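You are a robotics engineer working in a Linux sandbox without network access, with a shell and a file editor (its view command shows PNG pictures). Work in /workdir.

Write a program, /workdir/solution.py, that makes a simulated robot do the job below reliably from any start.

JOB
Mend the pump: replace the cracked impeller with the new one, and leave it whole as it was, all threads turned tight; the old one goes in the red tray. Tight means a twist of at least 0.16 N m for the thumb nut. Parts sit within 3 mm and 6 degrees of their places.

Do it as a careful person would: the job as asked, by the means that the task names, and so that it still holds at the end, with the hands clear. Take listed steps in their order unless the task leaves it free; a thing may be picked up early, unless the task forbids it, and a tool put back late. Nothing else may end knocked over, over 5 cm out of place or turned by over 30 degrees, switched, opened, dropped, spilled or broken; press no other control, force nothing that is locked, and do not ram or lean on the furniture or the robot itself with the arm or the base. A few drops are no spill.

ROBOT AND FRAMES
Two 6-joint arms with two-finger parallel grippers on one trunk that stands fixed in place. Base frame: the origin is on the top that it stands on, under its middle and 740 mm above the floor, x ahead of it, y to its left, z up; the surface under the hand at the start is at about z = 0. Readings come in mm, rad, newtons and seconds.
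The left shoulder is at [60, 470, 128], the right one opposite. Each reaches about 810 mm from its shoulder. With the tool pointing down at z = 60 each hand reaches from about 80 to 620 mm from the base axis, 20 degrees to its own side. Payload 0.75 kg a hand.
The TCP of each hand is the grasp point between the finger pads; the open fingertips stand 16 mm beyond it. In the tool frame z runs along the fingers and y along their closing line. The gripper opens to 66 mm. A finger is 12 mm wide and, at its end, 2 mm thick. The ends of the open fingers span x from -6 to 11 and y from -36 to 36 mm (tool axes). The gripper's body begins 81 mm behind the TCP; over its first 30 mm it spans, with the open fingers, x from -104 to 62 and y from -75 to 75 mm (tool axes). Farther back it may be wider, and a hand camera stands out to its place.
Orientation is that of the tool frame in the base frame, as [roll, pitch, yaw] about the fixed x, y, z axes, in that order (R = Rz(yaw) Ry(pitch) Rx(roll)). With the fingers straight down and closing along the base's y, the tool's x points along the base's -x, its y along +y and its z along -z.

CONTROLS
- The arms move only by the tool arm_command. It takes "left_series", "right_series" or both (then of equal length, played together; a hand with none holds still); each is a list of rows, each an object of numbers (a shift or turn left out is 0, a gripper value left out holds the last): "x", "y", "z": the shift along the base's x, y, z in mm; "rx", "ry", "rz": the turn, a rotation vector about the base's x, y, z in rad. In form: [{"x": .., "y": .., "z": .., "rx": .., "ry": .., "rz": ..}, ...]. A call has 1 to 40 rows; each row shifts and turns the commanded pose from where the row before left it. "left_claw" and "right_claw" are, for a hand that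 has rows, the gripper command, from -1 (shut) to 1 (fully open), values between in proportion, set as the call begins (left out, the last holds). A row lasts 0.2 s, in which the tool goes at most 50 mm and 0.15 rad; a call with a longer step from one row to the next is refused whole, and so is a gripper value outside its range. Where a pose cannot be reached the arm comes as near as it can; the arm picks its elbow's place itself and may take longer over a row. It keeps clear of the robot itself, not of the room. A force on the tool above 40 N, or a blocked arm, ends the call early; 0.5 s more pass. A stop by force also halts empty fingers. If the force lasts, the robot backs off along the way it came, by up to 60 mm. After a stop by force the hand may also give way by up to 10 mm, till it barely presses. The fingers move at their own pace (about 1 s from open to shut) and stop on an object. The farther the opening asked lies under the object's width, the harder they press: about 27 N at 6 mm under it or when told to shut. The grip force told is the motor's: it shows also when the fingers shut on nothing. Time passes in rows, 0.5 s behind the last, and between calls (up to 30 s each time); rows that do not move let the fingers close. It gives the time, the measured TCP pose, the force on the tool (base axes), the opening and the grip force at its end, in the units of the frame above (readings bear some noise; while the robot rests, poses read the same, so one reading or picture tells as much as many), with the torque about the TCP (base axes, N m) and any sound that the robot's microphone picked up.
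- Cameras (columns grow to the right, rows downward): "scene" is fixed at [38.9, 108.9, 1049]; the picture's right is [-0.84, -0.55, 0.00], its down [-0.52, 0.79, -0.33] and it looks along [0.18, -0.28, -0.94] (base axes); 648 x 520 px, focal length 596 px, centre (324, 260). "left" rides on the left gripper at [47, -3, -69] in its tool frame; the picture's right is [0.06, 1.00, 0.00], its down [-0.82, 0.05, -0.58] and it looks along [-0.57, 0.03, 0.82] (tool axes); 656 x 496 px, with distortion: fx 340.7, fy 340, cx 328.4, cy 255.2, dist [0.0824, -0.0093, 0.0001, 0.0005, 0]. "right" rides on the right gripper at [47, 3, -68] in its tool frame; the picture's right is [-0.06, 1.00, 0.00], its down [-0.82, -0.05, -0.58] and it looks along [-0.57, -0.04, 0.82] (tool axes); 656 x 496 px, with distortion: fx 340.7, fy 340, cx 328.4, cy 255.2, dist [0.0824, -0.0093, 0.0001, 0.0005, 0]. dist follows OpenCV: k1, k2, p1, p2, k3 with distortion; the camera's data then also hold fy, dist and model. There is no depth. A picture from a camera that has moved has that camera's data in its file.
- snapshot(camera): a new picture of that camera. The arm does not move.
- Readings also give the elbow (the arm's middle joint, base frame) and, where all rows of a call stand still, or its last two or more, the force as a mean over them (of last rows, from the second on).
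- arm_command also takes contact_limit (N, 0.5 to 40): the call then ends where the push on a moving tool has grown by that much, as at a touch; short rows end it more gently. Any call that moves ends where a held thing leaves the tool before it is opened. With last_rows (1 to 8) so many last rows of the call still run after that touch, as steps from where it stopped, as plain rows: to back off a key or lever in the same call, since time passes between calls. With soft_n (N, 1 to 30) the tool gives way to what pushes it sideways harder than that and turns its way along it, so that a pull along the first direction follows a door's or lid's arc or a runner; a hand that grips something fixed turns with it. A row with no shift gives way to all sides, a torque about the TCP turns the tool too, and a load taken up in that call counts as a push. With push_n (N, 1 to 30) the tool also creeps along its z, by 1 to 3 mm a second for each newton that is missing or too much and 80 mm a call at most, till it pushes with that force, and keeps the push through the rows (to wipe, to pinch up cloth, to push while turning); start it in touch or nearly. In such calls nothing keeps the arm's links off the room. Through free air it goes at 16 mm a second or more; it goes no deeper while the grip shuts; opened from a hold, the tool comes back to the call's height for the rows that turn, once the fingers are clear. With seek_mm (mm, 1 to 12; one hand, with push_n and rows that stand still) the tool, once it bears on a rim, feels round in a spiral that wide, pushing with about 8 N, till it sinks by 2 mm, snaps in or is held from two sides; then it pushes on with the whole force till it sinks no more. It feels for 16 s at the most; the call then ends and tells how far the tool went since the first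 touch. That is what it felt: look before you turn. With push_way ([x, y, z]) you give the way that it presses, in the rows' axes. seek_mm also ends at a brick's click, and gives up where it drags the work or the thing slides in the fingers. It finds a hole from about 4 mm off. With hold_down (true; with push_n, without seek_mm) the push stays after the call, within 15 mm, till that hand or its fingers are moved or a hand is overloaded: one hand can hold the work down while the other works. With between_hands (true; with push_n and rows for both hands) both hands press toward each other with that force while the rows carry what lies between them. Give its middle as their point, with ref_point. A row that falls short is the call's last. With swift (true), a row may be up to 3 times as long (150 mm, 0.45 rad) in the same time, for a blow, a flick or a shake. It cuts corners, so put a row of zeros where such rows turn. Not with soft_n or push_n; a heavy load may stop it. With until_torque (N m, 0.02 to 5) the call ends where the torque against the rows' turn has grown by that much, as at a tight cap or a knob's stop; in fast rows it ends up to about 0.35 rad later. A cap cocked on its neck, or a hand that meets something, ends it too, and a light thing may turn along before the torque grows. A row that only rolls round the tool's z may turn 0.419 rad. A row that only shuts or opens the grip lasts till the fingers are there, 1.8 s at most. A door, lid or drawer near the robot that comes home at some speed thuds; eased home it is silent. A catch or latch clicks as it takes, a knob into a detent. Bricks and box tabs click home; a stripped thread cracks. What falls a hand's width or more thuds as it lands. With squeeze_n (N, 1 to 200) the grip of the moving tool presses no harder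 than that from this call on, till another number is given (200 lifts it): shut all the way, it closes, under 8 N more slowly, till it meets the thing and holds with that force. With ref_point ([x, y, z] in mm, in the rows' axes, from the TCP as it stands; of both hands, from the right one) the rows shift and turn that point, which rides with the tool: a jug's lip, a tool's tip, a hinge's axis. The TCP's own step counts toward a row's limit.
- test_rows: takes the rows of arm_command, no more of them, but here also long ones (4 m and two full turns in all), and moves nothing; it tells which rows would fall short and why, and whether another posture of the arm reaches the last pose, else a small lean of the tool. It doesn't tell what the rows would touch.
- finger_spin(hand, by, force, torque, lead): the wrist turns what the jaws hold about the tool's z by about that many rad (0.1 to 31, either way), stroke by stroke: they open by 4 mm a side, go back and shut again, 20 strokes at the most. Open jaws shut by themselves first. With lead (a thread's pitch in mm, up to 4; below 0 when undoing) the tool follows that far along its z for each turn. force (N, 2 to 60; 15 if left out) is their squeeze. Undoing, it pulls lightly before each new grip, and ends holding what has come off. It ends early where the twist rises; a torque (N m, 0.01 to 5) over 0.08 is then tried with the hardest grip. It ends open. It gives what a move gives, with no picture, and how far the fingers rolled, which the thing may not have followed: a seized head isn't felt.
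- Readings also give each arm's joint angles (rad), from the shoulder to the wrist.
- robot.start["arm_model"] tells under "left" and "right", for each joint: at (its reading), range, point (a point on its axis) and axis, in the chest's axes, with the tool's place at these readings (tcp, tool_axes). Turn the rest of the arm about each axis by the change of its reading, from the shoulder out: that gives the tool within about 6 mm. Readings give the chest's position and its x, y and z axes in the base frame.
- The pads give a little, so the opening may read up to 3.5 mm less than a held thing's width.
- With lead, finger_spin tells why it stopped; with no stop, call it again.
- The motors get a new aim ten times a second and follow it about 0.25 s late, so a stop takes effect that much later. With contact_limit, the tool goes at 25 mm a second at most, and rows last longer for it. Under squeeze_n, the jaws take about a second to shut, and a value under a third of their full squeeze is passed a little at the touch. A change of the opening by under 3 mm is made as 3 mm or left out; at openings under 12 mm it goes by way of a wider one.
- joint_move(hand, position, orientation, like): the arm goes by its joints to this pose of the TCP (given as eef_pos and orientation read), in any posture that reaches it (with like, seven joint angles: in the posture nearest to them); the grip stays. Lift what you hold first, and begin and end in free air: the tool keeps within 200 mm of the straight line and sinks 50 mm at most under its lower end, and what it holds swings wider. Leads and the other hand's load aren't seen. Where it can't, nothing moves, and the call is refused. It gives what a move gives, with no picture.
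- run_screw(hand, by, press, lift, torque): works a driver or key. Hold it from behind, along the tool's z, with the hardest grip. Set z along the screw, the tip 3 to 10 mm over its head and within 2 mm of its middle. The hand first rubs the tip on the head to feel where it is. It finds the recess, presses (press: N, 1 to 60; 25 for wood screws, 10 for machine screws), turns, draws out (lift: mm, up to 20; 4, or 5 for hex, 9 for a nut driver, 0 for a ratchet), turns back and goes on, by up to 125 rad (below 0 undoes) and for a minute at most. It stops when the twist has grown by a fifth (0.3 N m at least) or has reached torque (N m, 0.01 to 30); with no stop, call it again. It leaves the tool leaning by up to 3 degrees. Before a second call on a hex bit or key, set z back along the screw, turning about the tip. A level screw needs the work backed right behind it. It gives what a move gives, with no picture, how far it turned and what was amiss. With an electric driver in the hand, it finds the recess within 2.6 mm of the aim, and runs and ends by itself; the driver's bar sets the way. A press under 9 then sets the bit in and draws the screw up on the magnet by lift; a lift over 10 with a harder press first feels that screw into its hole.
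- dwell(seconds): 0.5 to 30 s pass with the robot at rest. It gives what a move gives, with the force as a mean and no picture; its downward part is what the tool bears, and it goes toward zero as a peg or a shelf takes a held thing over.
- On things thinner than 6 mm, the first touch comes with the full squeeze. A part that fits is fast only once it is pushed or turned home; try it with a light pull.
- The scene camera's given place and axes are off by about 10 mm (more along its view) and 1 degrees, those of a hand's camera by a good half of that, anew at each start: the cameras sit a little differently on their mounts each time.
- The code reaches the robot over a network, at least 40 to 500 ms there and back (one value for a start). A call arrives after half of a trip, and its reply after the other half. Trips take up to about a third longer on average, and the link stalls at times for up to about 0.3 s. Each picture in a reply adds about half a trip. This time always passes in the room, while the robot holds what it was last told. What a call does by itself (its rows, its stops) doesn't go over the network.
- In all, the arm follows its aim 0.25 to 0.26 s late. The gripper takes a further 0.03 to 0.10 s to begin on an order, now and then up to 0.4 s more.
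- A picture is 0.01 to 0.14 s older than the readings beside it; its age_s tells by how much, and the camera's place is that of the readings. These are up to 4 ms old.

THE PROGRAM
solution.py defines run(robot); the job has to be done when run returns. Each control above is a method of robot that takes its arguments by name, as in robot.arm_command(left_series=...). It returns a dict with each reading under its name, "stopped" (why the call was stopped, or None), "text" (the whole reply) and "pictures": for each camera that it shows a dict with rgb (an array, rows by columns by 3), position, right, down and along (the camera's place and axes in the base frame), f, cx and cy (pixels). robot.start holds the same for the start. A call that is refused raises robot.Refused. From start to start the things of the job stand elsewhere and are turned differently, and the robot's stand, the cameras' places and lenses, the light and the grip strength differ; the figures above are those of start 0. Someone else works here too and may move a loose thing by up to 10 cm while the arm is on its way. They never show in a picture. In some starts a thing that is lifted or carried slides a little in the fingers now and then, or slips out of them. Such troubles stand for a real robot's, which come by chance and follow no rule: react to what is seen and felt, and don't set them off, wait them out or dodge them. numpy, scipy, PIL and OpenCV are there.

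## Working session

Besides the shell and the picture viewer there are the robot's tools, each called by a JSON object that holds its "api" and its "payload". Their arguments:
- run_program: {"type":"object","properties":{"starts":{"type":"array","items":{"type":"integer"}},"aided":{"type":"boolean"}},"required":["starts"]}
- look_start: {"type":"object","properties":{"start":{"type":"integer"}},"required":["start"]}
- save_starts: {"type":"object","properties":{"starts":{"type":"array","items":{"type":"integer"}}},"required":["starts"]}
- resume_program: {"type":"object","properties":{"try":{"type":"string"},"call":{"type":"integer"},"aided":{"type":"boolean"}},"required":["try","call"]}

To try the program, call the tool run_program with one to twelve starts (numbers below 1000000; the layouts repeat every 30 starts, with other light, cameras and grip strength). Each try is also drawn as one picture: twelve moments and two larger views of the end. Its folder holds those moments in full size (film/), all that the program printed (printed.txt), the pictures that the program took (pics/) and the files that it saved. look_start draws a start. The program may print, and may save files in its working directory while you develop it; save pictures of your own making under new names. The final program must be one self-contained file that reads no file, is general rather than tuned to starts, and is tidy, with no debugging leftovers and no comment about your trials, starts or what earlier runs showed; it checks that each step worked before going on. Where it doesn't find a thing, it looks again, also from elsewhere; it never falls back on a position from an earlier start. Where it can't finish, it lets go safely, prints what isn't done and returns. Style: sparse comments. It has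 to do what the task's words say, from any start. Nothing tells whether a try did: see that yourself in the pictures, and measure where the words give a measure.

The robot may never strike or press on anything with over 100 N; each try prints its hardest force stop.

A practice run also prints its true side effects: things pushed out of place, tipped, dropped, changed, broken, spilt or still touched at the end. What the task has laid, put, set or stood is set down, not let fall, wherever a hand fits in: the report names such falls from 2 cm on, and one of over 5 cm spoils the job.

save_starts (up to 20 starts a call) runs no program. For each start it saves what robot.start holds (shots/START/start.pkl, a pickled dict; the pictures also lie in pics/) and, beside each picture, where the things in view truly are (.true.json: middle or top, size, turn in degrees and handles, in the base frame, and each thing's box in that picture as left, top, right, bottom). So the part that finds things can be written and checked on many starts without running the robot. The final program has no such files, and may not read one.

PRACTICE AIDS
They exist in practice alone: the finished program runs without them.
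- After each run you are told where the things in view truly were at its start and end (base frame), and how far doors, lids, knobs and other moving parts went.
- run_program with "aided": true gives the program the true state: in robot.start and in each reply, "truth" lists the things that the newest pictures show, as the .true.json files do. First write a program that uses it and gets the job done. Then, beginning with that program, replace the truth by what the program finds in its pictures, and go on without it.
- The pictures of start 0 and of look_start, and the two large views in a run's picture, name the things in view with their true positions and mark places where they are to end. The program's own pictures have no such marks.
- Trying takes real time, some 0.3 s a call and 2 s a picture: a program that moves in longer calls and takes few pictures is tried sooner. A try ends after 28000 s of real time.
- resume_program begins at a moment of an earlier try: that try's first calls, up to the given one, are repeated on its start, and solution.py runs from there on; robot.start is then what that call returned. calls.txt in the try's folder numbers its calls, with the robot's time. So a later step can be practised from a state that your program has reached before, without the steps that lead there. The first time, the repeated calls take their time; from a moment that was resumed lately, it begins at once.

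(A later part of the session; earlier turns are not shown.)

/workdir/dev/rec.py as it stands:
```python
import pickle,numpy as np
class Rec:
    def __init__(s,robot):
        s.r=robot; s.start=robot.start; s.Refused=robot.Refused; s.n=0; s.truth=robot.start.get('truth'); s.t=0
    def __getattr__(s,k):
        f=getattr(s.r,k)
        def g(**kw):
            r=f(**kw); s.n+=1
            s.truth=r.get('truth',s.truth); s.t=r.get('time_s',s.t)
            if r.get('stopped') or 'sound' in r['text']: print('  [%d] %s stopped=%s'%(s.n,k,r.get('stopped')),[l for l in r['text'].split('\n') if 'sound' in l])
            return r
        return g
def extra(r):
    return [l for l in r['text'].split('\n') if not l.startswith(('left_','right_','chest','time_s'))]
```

{"api": "run_program", "payload": {"starts": [3], "aided": true}}

```text
start 3: the program ran to its end; ended at 308 s after 23 calls; force stops 0; side effects: none; picture: runs/007_start3/film.png
truly, at the start (base frame, mm): drain pump middle [207.0, 58.0, 49.0], turned -49.0 degrees; new impeller middle [206.0, 281.0, 20.0], turned -162.0 degrees; pump cover middle [203.0, 55.0, 100.0], turned -49.0 degrees; shaft cap middle [203.0, 55.0, 96.0], turned -49.0 degrees; thumb nut middle [169.0, 94.0, 93.0], turned -49.0 degrees; thumb nut middle [237.0, 15.0, 93.0], turned -49.0 degrees; red tray top [169.0, -221.0, 4.0], turned -51.0 degrees; pump leaflet middle [555.0, -123.0, 133.0], turned -89.0 degrees; small red t-shirt middle [396.0, 254.0, 11.0], its own corners (two of the hem, then the upper outer ends) [[505.0, 281.0, 12.0], [505.0, 207.0, 8.0], [426.0, 188.0, 9.0], [424.0, 319.0, 11.0]], the middle of its top edge [508.0, 259.0, 8.0], 27% lying open; spares tray middle [206.0,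 281.0, 7.0], turned -72.0 degrees; red tray middle [169.0, -221.0, 7.0], turned -51.0 degrees
truly, at the end (base frame, mm): drain pump middle [191.0, 53.0, 49.0], turned -69.0 degrees; new impeller middle [206.0, 281.0, 20.0], turned -162.0 degrees; pump cover middle [186.0, 51.0, 100.0], turned -68.0 degrees; thumb nut middle [168.0, 99.0, 99.0], turned -175.0 degrees; thumb nut middle [205.0, 3.0, 93.0], turned -68.0 degrees; red tray top [169.0, -221.0, 4.0], turned -51.0 degrees; red tray middle [169.0, -221.0, 7.0], turned -51.0 degrees; spares tray middle [206.0, 281.0, 7.0], turned -72.0 degrees; small red t-shirt middle [396.0, 254.0, 11.0], its own corners (two of the hem, then the upper outer ends) [[505.0, 281.0, 12.0], [505.0, 207.0, 8.0], [426.0, 188.0, 9.0], [424.0, 319.0, 11.0]], the middle of its top edge [508.0, 259.0, 8.0], 27% lying open; pump leaflet middle [555.0, -123.0, 133.0], turned -89.0 degrees
orientation: [3.14, -0.024, -2.358]
right_wrist_force: [0.3, 0.2, -0.3]
right_mean force: [-0.01, -0.05, 0.08]
right_torque: [-0.02, 0.01, 0.01]
right_opening: 66.1
right_grasp_force: 0.2
right_joint angles: [0.785, -0.368, 0.0, 2.054, 0.002, 1.48, 0.0]
right_elbow: [23.0, -507.1, 428.9]
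chest position: [0.1, 0.0, 127.8]
chest axes: [[1.0, 0.0, 0.0], [0.0, 1.0, 0.0], [0.0, 0.0, 1.0]]
fingers rolled: -12.008
strokes: 5
spun 20 err [-0.29 -2.87 -5.85] [   0.11   -0.7  -121.34] F [-1.   0.3  0.2] open 37.4 0.0
look 21 spun 0.22 jump [-6.62 -6.09  2.05] [-1.6   0.28  3.07] pump [187.3   58.75   4.04] [-0.09 -0.66] off [ 0.   -0.69  1.27  1.73  1.4   2.2 ]
[{'name': 'drain pump', 'centre': [192.0, 50.0, 49.0], 'size': [140.0, 90.0, 97.0], 'yaw': -66.0, 'tilt': 0, 'foot_top_z': [0.0, 97.0]}, {'name': 'thumb nut', 'centre': [166.0, 96.0, 98.0], 'size': [27.0, 27.0, 31.0], 'yaw': -146.0, 'tilt': 0, 'foot_top_z': [83.0, 114.0]}, {'name': 'thumb nut', 'centre': [208.0, 1.0, 93.0], 'size': [27.0, 27.0, 31.0], 'yaw': -66.0, 'tilt': 0, 'foot_top_z': [78.0, 109.0]}]
time_s: 307.6
left_eef_pos: [162.5, 93.0, 119.2]
left_orientation: [-3.11, 0.035, -2.979]
left_wrist_force: [0.2, 0.7, 0.0]
left_mean force: [-0.15, 0.26, 0.02]
left_torque: [0.02, 0.0, 0.0]
left_opening: 39.7
left_grasp_force: 0.0
left_joint angles: [1.321, 0.138, 0.0, 1.766, -0.033, 1.203, 1.492]
left_elbow: [85.0, 373.0, 416.9]
right_eef_pos: [230.0, -299.8, 195.1]
right_orientation: [3.14, -0.024, -2.358]
right_wrist_force: [-0.6, 0.0, -0.3]
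right_mean force: [0.14, 0.0, 0.06]
right_torque: [-0.03, 0.0, -0.03]
right_opening: 66.1
right_grasp_force: 0.0
right_joint angles: [0.785, -0.368, 0.0, 2.054, 0.002, 1.48, 0.0]
right_elbow: [23.0, -507.1, 428.9]
chest position: [0.1, 0.0, 127.8]
chest axes: [[1.0, 0.0, 0.0], [0.0, 1.0, 0.0], [0.0, 0.0, 1.0]]
fingers rolled: -12.008
strokes: 5
spun 22 err [ 2.89 -4.97 -6.54] [  0.1    0.22 -87.46] F [0.2 0.7 0. ] open 39.7 0.0
look 23 spun 0.23 jump [0.95 1.82 2.57] [ 0.48 -1.93 -4.71] pump [187.49  60.7    6.28] [-2. -1.] off [ 0.   -0.76  1.43  1.84  1.29  1.99]
[{'name': 'drain pump', 'centre': [191.0, 53.0, 49.0], 'size': [140.0, 90.0, 97.0], 'yaw': -69.0, 'tilt': 0, 'foot_top_z': [0.0, 97.0]}, {'name': 'thumb nut', 'centre': [168.0, 99.0, 99.0], 'size': [27.0, 27.0, 31.0], 'yaw': -175.0, 'tilt': 0, 'foot_top_z': [84.0, 115.0]}, {'name': 'thumb nut', 'centre': [205.0, 3.0, 93.0], 'size': [27.0, 27.0, 31.0], 'yaw': -68.0, 'tilt': 0, 'foot_top_z': [78.0, 109.0]}]
```

```bash
cd /workdir && ls && ls dev runs && cat runs/007_start3/printed.txt | cut -c1-400 && cat runs/007_start3/calls.txt | cut -c1-200 | tail -40
```

```text
dev
pics
runs
shots
solution.py
start0
dev:
T21.pkl
__pycache__
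a.png
an1.py
an2.py
an3.py
an4.py
an5.py
an6.py
an7.py
an8.py
an9.py
arm.py
b.png
ba.py
fing.py
fing2.py
fing3.py
kin.py
model0.py
par.pkl
rec.py
s1.png
sheet.py
tab.py
vis.py

runs:
002_start1
004_start0
005_start21
006_start19
006_start3
007_start3
mount 0.9621848739495799
look 5  0.88 jump [  3.89 -11.13   0.85] [-1.33 -2.04 -2.73] pump [193.39  53.78  -0.06] [-0.03  0.02] off [ 0.   -0.17  0.42  1.42  1.67 -0.03]
above 6 err [-0.7   0.12  0.79] [ 0.04  0.21 -0.19] F [ 1.7 -4.1  1.1] open 40.0 0.0
look 7  0.8 jump [-0.66 -2.    0.24] [-0.36 -0.38 -0.  ] pump [191.22  57.15  -0.39] [-0.2   0.25] off [ 0.   -0.9   1.45  1.62  1.54  1.25]
above 8 err [-0.5  -0.72  1.4 ] [0.03 0.2  0.29] F [0.6 0.5 1.3] open 40.0 0.2
settled 9 err [-0.19  0.39 -0.59] [0.57 0.35 0.1 ] F [ 1.9 -4.2  0.2] open 40.0 0.1
look 10  0.78 jump [-0.   -0.03 -0.11] [ 0.01 -0.03 -0.11] pump [190.91  57.2   -0.38] [-0.16  0.17] off [ 0.   -0.84  1.34  1.67  1.69  1.24]
down 11 err [1.13 0.21 1.35] [-0.01 -0.53 -0.34] F [-0.4 -1.   1.8] open 40.0 0.1
settled 12 err [-0.19 -0.32  0.17] [ 0.23 -0.49  0.27] F [ 1.3 -4.5  0.5] open 40.0 0.0
look 13  0.7 jump [-0.28 -0.38  0.36] [-0.13  0.05  0.01] pump [190.49  57.21  -0.05] [-0.08  0.23] off [ 0.   -0.85  1.34  1.68  1.77  1.26]
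settled 13 err [-0.36 -0.47  0.47] [ 0.16 -0.52  0.22] F [ 1.3 -4.5  0.5] open 40.0 0.0
shut 14 err [-0.   -0.74  0.47] [ 0.16 -0.53  0.22] F [ 0.7 -2.1 -0.6] open 25.5 33.1
look 15  0.69 jump [ 0.28  0.21 -0.05] [ 0.05 -0.07 -0.11] pump [190.63  57.59  -0.09] [-0.12  0.15] off [ 0.   -0.85  1.32  1.7   1.82  1.25]
time_s: 98.1
left_eef_pos: [169.1, 94.0, 104.6]
left_orientation: [-3.1, -0.035, -1.927]
left_wrist_force: [0.2, 0.2, -0.5]
left_mean force: [-0.42, 0.4, -0.46]
left_torque: [-0.06, -0.03, -0.03]
left_opening: 65.5
left_grasp_force: 0.1
left_joint angles: [1.295, 0.145, 0.0, 1.808, -0.014, 1.134, 2.515]
left_elbow: [88.0, 371.1, 415.9]
right_eef_pos: [230.0, -299.8, 195.1]
right_orientation: [3.14, -0.023, -2.358]
right_wrist_force: [-0.6, 0.2, -0.8]
right_mean force: [0.03, -0.06, 0.06]
right_torque: [-0.02, 0.02, 0.01]
right_opening: 66.1
right_grasp_force: 0.1
right_joint angles: [0.785, -0.368, 0.0, 2.054, 0.002, 1.48, 0.0]
right_elbow: [23.0, -507.1, 428.9]
chest position: [0.1, 0.0, 127.8]
chest axes: [[1.0, 0.0, 0.0], [0.0, 1.0, 0.0], [0.0, 0.0, 1.0]]
fingers rolled: -8.395
strokes: 4
spun 16 err [-2.96 -7.36  7.26] [  -0.4    -1.41 -146.94] F [ 0.2  0.2 -0.5] open 65.5 0.1
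look 17 spun 0.7 jump [-2.21  2.4   0.12] [ 0.59  0.84 -3.45] pump [188.94  59.51   0.05] [ 0.62 -0.39] off [-0.   -0.82  1.31  1.63  1.72  1.28]
[{'name': 'drain pump', 'centre': [207.0, 59.0, 49.0], 'size': [140.0, 90.0, 97.0], 'yaw': -52.0, 'tilt': 0, 'foot_top_z': [0.0, 97.0]}, {'name': 'thumb nut', 'centre': [171.0, 97.0, 95.0], 'size': [27.0, 27.0, 31.0], 'yaw': 74.0, 'tilt': 0, 'foot_top_z': [79.0, 110.0]}, {'name': 'thumb nut', 'centre': [235.0, 15.0, 93.0], 'size': [27.0, 27.0, 31.0], 'yaw': -52.0, 'tilt': 0, 'foot_top_z': [78.0, 1
time_s: 175.4
left_eef_pos: [170.4, 87.4, 115.5]
left_orientation: [-3.093, -0.045, -1.768]
left_wrist_force: [-0.5, 0.5, 0.0]
left_mean force: [0.05, 0.45, 0.03]
left_torque: [0.0, 0.06, 0.0]
left_opening: 65.8
left_grasp_force: 0.0
left_joint angles: [1.302, 0.148, 0.0, 1.766, -0.024, 1.164, 2.684]
left_elbow: [87.1, 369.9, 416.1]
right_eef_pos: [230.0, -299.8, 195.1]
right_orientation: [3.14, -0.024, -2.358]
right_wrist_force: [-0.2, 0.2, -0.8]
right_mean force: [0.07, -0.11, -0.05]
right_torque: [-0.01, -0.02, 0.0]
right_opening: 66.1
right_grasp_force: 0.1
right_joint angles: [0.785, -0.368, 0.0, 2.054, 0.002, 1.48, 0.0]
right_elbow: [23.0, -507.1, 428.9]
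chest position: [0.1, 0.0, 127.8]
chest axes: [[1.0, 0.0, 0.0], [0.0, 1.0, 0.0], [0.0, 0.0, 1.0]]
fingers rolled: -9.599
strokes: 4
spun 18 err [-4.81 -0.27 -3.41] [   0.64   -1.78 -156.02] F [-0.5  0.5  0. ] open 65.8 0.0
look 19 spun 0.21 jump [4.5  6.58 2.51] [ 2.1  -1.13 -1.04] pump [193.92  64.61   2.42] [-0.47 -2.33] off [ 0.   -0.63  1.09  1.7   1.59  1.95]
[{'name': 'drain pump', 'centre': [200.0, 57.0, 49.0], 'size': [140.0, 90.0, 97.0], 'yaw': -65.0, 'tilt': 0, 'foot_top_z': [0.0, 97.0]}, {'name': 'thumb nut', 'centre': [174.0, 102.0, 96.0], 'size': [27.0, 27.0, 31.0], 'yaw': -92.0, 'tilt': 0, 'foot_top_z': [81.0, 112.0]}, {'name': 'thumb nut', 'centre': [217.0, 7.0, 93.0], 'size': [27.0, 27.0, 31.0], 'yaw': -65.0, 'tilt': 0, 'foot_top_z': [78.0, 
time_s: 240.6
left_eef_pos: [165.7, 91.4, 118.0]
left_orientation: [-3.092, -0.002, -2.384]
left_wrist_force: [-1.0, 0.3, 0.2]
left_mean force: [-0.42, 1.05, -0.57]
left_torque: [-0.05, -0.06, 0.02]
left_opening: 37.4
left_grasp_force: 0.0
left_joint angles: [1.309, 0.141, 0.0, 1.766, -0.023, 1.19, 2.073]
left_elbow: [85.7, 372.1, 417.0]
right_eef_pos: [230.0, -299.8, 195.1]
right_orientation: [3.14, -0.024, -2.358]
right_wrist_force: [0.3, 0.2, -0.3]
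right_mean force: [-0.01, -0.05, 0.08]
right_torque: [-0.02, 0.01, 0.01]
right_opening: 66.1
right_grasp_force: 0.2
right_joint angles: [0.785, -0.368, 0.0, 2.054, 0.002, 1.48, 0.0]
right_elbow: [23.0, -507.1, 428.9]
chest position: [0.1, 0.0, 127.8]
chest axes: [[1.0, 0.0, 0.0], [0.0, 1.0, 0.0], [0.0, 0.0, 1.0]]
fingers rolled: -12.008
strokes: 5
spun 20 err [-0.29 -2.87 -5.85] [   0.11   -0.7  -121.34] F [-1.   0.3  0.2] open 37.4 0.0
look 21 spun 0.22 jump [-6.62 -6.09  2.05] [-1.6   0.28  3.07] pump [187.3   58.75   4.04] [-0.09 -0.66] off [ 0.   -0.69  1.27  1.73  1.4   2.2 ]
[{'name': 'drain pump', 'centre': [192.0, 50.0, 49.0], 'size': [140.0, 90.0, 97.0], 'yaw': -66.0, 'tilt': 0, 'foot_top_z': [0.0, 97.0]}, {'name': 'thumb nut', 'centre': [166.0, 96.0, 98.0], 'size': [27.0, 27.0, 31.0], 'yaw': -146.0, 'tilt': 0, 'foot_top_z': [83.0, 114.0]}, {'name': 'thumb nut', 'centre': [208.0, 1.0, 93.0], 'size': [27.0, 27.0, 31.0], 'yaw': -66.0, 'tilt': 0, 'foot_top_z': [78.0, 
time_s: 307.6
left_eef_pos: [162.5, 93.0, 119.2]
left_orientation: [-3.11, 0.035, -2.979]
left_wrist_force: [0.2, 0.7, 0.0]
left_mean force: [-0.15, 0.26, 0.02]
left_torque: [0.02, 0.0, 0.0]
left_opening: 39.7
left_grasp_force: 0.0
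left_joint angles: [1.321, 0.138, 0.0, 1.766, -0.033, 1.203, 1.492]
left_elbow: [85.0, 373.0, 416.9]
right_eef_pos: [230.0, -299.8, 195.1]
right_orientation: [3.14, -0.024, -2.358]
right_wrist_force: [-0.6, 0.0, -0.3]
right_mean force: [0.14, 0.0, 0.06]
right_torque: [-0.03, 0.0, -0.03]
right_opening: 66.1
right_grasp_force: 0.0
right_joint angles: [0.785, -0.368, 0.0, 2.054, 0.002, 1.48, 0.0]
right_elbow: [23.0, -507.1, 428.9]
chest position: [0.1, 0.0, 127.8]
chest axes: [[1.0, 0.0, 0.0], [0.0, 1.0, 0.0], [0.0, 0.0, 1.0]]
fingers rolled: -12.008
strokes: 5
spun 22 err [ 2.89 -4.97 -6.54] [  0.1    0.22 -87.46] F [0.2 0.7 0. ] open 39.7 0.0
look 23 spun 0.23 jump [0.95 1.82 2.57] [ 0.48 -1.93 -4.71] pump [187.49  60.7    6.28] [-2. -1.] off [ 0.   -0.76  1.43  1.84  1.29  1.99]
[{'name': 'drain pump', 'centre': [191.0, 53.0, 49.0], 'size': [140.0, 90.0, 97.0], 'yaw': -69.0, 'tilt': 0, 'foot_top_z': [0.0, 97.0]}, {'name': 'thumb nut', 'centre': [168.0, 99.0, 99.0], 'size': [27.0, 27.0, 31.0], 'yaw': -175.0, 'tilt': 0, 'foot_top_z': [84.0, 115.0]}, {'name': 'thumb nut', 'centre': [205.0, 3.0, 93.0], 'size': [27.0, 27.0, 31.0], 'yaw': -68.0, 'tilt': 0, 'foot_top_z': [78.0, 
1 2.2 s joint_move
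2 3.9 s joint_move
3 4.3 s snapshot
4 7.2 s arm_command
5 7.6 s snapshot
6 9.9 s arm_command
7 10.2 s snapshot
8 12.2 s arm_command
9 13.5 s arm_command
10 13.8 s snapshot
11 16.0 s arm_command
12 17.3 s arm_command
13 17.6 s snapshot
14 20.4 s arm_command
15 20.8 s snapshot
16 98.1 s finger_spin
17 98.4 s snapshot
18 175.4 s finger_spin
19 175.7 s snapshot
20 240.6 s finger_spin
21 240.9 s snapshot
22 307.6 s finger_spin
23 307.9 s snapshot
```

```bash
cd /workdir && cat solution.py && cat dev/arm.py
```

```text
import sys,pickle,time;sys.path.insert(0,'/workdir/dev')
from arm import *
from model0 import *
from rec import *
np.set_printoptions(precision=2,suppress=True,linewidth=190)
P=pickle.load(open('/workdir/dev/par.pkl','rb'))
def run(robot):
    robot=Rec(robot); T={t['name']:t for t in robot.start['truth']}
    L,R=Arm(robot,'left'),Arm(robot,'right'); PICS=[]
    c=np.array(T['pump cover']['centre']);c[2]=0
    pump=pose(c,rz(np.radians(T['pump cover']['yaw'])))
    R.sync(R.facing([230,-300,200])); a=L
    a.sync(a.facing([220,200,200]))
    pic=a.snap(); a.eye,sc,_=mount(pic,tool(a.reply['left_eef_pos'],a.reply['left_orientation']),a.opening); print('mount',sc)
    def look(S,wide=False,tag=''):
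        nonlocal pump
        pic=a.snap(); B=a.blockers(); T=a.eye@inv(a.at())@pump
        if wide: c=[x[1] for x in seek(pic,S,[pose([0,0,z],rz(k))@T for z in(-8,0,8) for k in(-.05,0,.05)],70,B,best=3)]
        else: c=[T]+[x[1] for x in seek(pic,S,[T],25,B,best=1)]
        T,sc,o=max([fit(pic,S,T1,B,reach=(12,8,5,3,3),pivot=(0,0,80)) for T1 in c],key=lambda r:r[1])
        old=pump; e=gap(a.at()@inv(a.eye)@T,old)
        a.learn('pump',a.q,inv(a.eye)@T); pump=a.at()@inv(a.eye)@T
        print('look',robot.n,tag,round(sc,2),'jump',e[:3],np.degrees(e[3:]),'pump',pump[:3,3],np.degrees(pump[:2,2]),'off',np.degrees(a.offset))
        PICS.append(dict(pic=pic,T=T,eye=a.eye,op=a.opening,tag=tag)); pickle.dump(PICS,open('pics.pkl','wb'))
    def show(tag,G):
        e=a.error(G,(0,0,10)); print(tag,robot.n,'err',e[:3],np.degrees(e[3:]),'F',a.force,'open',a.opening,a.grip)
    S=whole(P)
    a.move(a.facing(c+[0,0,190]),rest=1); look(S,True)
    n=apply(pump,[-52,0,111]); G=a.facing(n)
    a.move(raised(G,45),rest=1,left_claw=40/33-1); show('above',raised(G,45)); look(S)
    G=a.facing(apply(pump,[-52,0,111]))
    a.move(raised(G,22),speed=60); show('above',raised(G,22)); a.settle(raised(G,22)); show('settled',raised(G,22)); look(S)
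    G=a.facing(apply(pump,[-52,0,111]))
    a.move(G,speed=40); show('down',G); a.settle(G); show('settled',G); look(S)
    G=a.facing(apply(pump,[-52,0,111])); a.settle(G); show('settled',G)
    r=a.hand(0,6); show('shut',G); look(S)
    pickle.dump(dict(L={k:v for k,v in L.__dict__.items() if k!='robot'},R={k:v for k,v in R.__dict__.items() if k!='robot'},pump=pump),open('state.pkl','wb'))
    for k in range(4):
        r=robot.finger_spin(hand='left',by=-12.,force=25.,lead=-1.5); a.read(r); print(r['text']); show('spun',G); look(S,tag='spun')
        print([t for t in robot.truth if 'nut' in t['name'] or 'drain' in t['name']])
        if a.opening<28 and a.grip>3: break
from vis import *
import itertools
DOWN=np.diag([-1.,1,-1])
JOINTS=[0,1,3,4,5,6]
DEAD=np.radians([.17,1.1,.55,.38,.38,.28])
LAND=np.radians([.07,.15,.17,.2,.13,.15])

def gap(A,B):
    return np.r_[A[:3,3]-B[:3,3],rotvec(A[:3,:3]@B[:3,:3].T)]
def level(T):
    z=T[:3,2]; w=np.cross(z,[0,0,1.]); s=np.linalg.norm(w)
    return pose(T[:3,3],turn(w/max(s,1e-9)*np.arctan2(s,z[2]))@T[:3,:3])
def yaw_of(T): 
    R=level(T); return np.arctan2(R[1,0],R[0,0])
def wrap(a): return (a+np.pi)%(2*np.pi)-np.pi
def raised(T,dz): return pose([0,0,dz])@T

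class Arm:
    def __init__(s,robot,side):
        s.robot,s.side=robot,side; st=robot.start; m=st['arm_model'][side]
        C=pose(st['chest position'],np.array(st['chest axes']).T)
        s.q0=np.array(m['at'])[JOINTS]; s.limits=np.array(m['range'])[JOINTS]
        s.points=apply(C,np.array(m['point'])[JOINTS]); ax=np.array(m['axis'])[JOINTS]@C[:3,:3].T
        s.axes=ax/np.linalg.norm(ax,axis=1)[:,None]
        s.home=C@pose(m['tcp'],Rot.from_matrix(np.array(m['tool_axes']).T).as_matrix())
        s.shoulder=s.points[1]; s.offset=np.zeros(6); s.sights=[]
        s.read(st); s.aim=s.q.copy(); s.slack=np.zeros(6); s.claw=1.
        s.told=s.eye=inv(Picture(st['pictures'][side]).pose)@tool(st[side+'_eef_pos'],st[side+'_orientation'])
    def fk(s,q):
        R=turn(s.axes*(q-s.q0)[:,None]); T=np.eye(4); A=np.zeros((6,3)); P=np.zeros((6,3))
        for i in range(6):
            A[i]=T[:3,:3]@s.axes[i]; P[i]=apply(T,s.points[i]); T=T@pose(s.points[i]-R[i]@s.points[i],R[i])
        T=T@s.home
        return T,np.r_[np.cross(A,T[:3,3]-P).T,A.T]
    def ik(s,T,q):
        q=q.copy(); w=np.array([1,1,1,200,200,200.])
        for _ in range(40):
            F,J=s.fk(q); e=gap(T,F)*w; J=J*w[:,None]
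            d=np.linalg.solve(J.T@J+4*np.eye(6),J.T@e); big=abs(d).max()
            q+=d*min(1,.3/max(big,1e-9))
            if big<1e-5: break
        return q,np.linalg.norm(e)
    def read(s,r):
        h=s.side; s.reply=r; q=np.array(r[h+'_joint angles'])[JOINTS]
        F,J=s.fk(q); w=np.array([1,1,1,300,300,300.]); J=J*w[:,None]
        s.q=q+np.linalg.solve(J.T@J+1e4*np.eye(6),J.T@(gap(tool(r[h+'_eef_pos'],r[h+'_orientation']),F)*w))
        s.opening=r[h+'_opening']; s.grip=r[h+'_grasp_force']; s.force=np.array(r[h+'_wrist_force'])
    def at(s,q=None): return s.fk((s.q if q is None else q)+s.offset)[0]
    def facing(s,p,roll=0.,lean=0.):
        a=np.arctan2(p[1]-s.shoulder[1],p[0]-s.shoulder[0])
        return pose(p,rz(a)@turn([0,-lean,0])@rz(roll)@DOWN)
    def send(s,aims,free=True,**kw):
        rows=[]; A=s.fk(s.aim)[0]; q,aim=s.q,s.aim
        for a in aims:
            B=s.fk(a)[0]; d=gap(B,A); A=B
            n=int(max(np.linalg.norm(d[:3])/49,np.linalg.norm(d[3:])/.147))+1
            rows+=[dict(zip(('x','y','z','rx','ry','rz'),map(float,d/n)))]*n
        for i in range(0,len(rows),40):
            r=s.robot.arm_command(**{s.side+'_series':rows[i:i+40]},**kw)
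            if r['stopped']: break
        s.read(r); s.aim=np.array(aims[-1])
        went=s.q-q; s.slack+=s.aim-aim-went
        if free:
            ran=(abs(went)>np.radians(.12))
            last=np.sign(s.heading) if hasattr(s,'heading') else np.sign(went)
            s.slack=np.where(ran,(s.slack+last*DEAD)/2,s.slack).clip(-DEAD,DEAD)
        return r
    def follow(s,path,rest=0,**kw):
        path=np.r_[[s.q],path]; way=np.zeros((len(path)-1,6))
        for j in range(6):
            d=np.diff(path[:,j]); cur=s.slack[j]/DEAD[j]; k=0
            while k<len(d):
                e=k
                while e<len(d) and d[e]*d[k]>=0: e+=1
                run=d[k:e].sum()
                if abs(run)>1e-6: cur=np.clip(cur+run/(.25*DEAD[j]),-1,1) if abs(run)<LAND[j]*.4 else np.sign(run)
                way[k:e,j]=cur; k=e
        s.heading=way[-1]
        aims=path[1:]+(s.aim-s.q-s.slack)+way*DEAD
        return s.send(list(aims)+[aims[-1]]*rest,**kw)
    def line(s,T,speed=140.,start=None,q=None):
        q=(s.q if q is None else q)+s.offset; A=s.fk(q)[0]; d=gap(T,A)
        n=int(max(np.linalg.norm(d[:3])/(speed*.2),np.linalg.norm(d[3:])/.11)*1.25)+2
        t=np.arange(1,n+1)/n; t=t-.6*np.sin(2*np.pi*t)/(2*np.pi); path=[]
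        for k in t:
            q,miss=s.ik(pose(A[:3,3]+k*d[:3],turn(k*d[3:])@A[:3,:3]),q)
            if miss>1: raise RuntimeError(f'{s.side} cannot reach {T[:3,3]}')
            path.append(q-s.offset)
        return path
    def move(s,*goals,speed=140.,**kw):
        path=[]
        for T in goals: path+=s.line(T,speed,q=path[-1] if path else None)
        return s.follow(np.array(path),**kw)
    def error(s,T,point):
        P=pose(point); return gap(T@P,s.at()@P)
    def nudge(s,T,point,tol,**kw):
        F,J=s.fk(s.q+s.offset); J[:3]+=np.cross(J[3:].T,F[:3,:3]@point).T
        A=J/tol[:,None]; e=s.error(T,point)/tol; best=None
        for use in itertools.product((False,True),repeat=6):
            use=np.array(use); d=np.zeros(6)
            if use.any(): d[use]=np.linalg.lstsq(A[:,use],e,rcond=None)[0]
            cost=((e-A@d)**2).sum()+((A[:,use]*LAND[use])**2).sum()*.6
            if use.any() and (best is None or cost<best[0]): best=cost,d
        n=int(max(abs(best[1]).max()/np.radians(.8),1))+1
        return s.follow(s.q+best[1]*np.arange(1,n+1)[:,None]/n,**kw)
    def settle(s,T,point=(0,0,10),side=.7,height=1.,tilt=1.,spin=2.,tries=8):
        tol=np.r_[side,side,height,np.radians([tilt,tilt,spin])]; point=np.array(point,float)
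        for k in range(tries+1):
            e=s.error(T,point)
            if np.hypot(*e[:2])<side and (abs(e)<tol)[2:].all(): return True
            if k<tries: s.nudge(T,point,tol)
        return False
    def sync(s,T):
        q,miss=s.ik(T,s.q+s.offset); q-=s.offset; F=s.fk(q)[0]; before=s.q
        r=s.robot.joint_move(hand=s.side,position=F[:3,3].tolist(),orientation=Rot.from_matrix(F[:3,:3]).as_euler('xyz').tolist(),like=np.insert(q,2,0).tolist())
        s.read(r); s.aim=q; s.slack=(q-s.q+np.radians([0,.55,.3,0,.1,0])).clip(-DEAD,DEAD)
    def hand(s,width,rows=4,**kw):
        s.claw=float(np.clip(width/33-1,-1,1)); s.heading=s.slack
        return s.send([s.aim]*rows,**{s.side+'_claw':s.claw},**kw)
    def snap(s):
        pic=Picture(s.robot.snapshot(camera=s.side)['pictures'][s.side]); pic.q=s.q.copy(); pic.opening=s.opening
        return pic
    def blockers(s): return moved(fingers(s.opening,True),s.eye)
    def learn(s,key,q,T,floor=0.):
        s.sights=s.sights[-24:]+[(key,q,T,floor)]
        for _ in range(3):
            H=np.eye(6)/np.radians(2.5)**2; g=-H@s.offset; prev=None
            for key,q,T,floor in s.sights:
                F,J=s.fk(q+s.offset); W=F@T; J[:3]+=np.cross(J[3:].T,W[:3,3]-F[:3,3]).T
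                e=np.r_[W[:3,3]-[0,0,floor],-W[1,2],W[0,2],yaw_of(W)]
                terms=[(J[2:5],e[2:5],[1.2,.006,.006])]
                if prev and prev[0]==key:
                    d=e-prev[2]; d[5]=wrap(d[5]); i=[0,1,5]; terms.append(((J-prev[1])[i],d[i],[1.,1.,.006]))
                prev=key,J,e
                for A,r,sig in terms:
                    A,r=A/np.array(sig)[:,None],r/sig; w=1/(1+(r@r)/30)
                    H+=w*A.T@A; g-=w*A.T@r
            s.offset=s.offset+np.linalg.solve(H,g)
```

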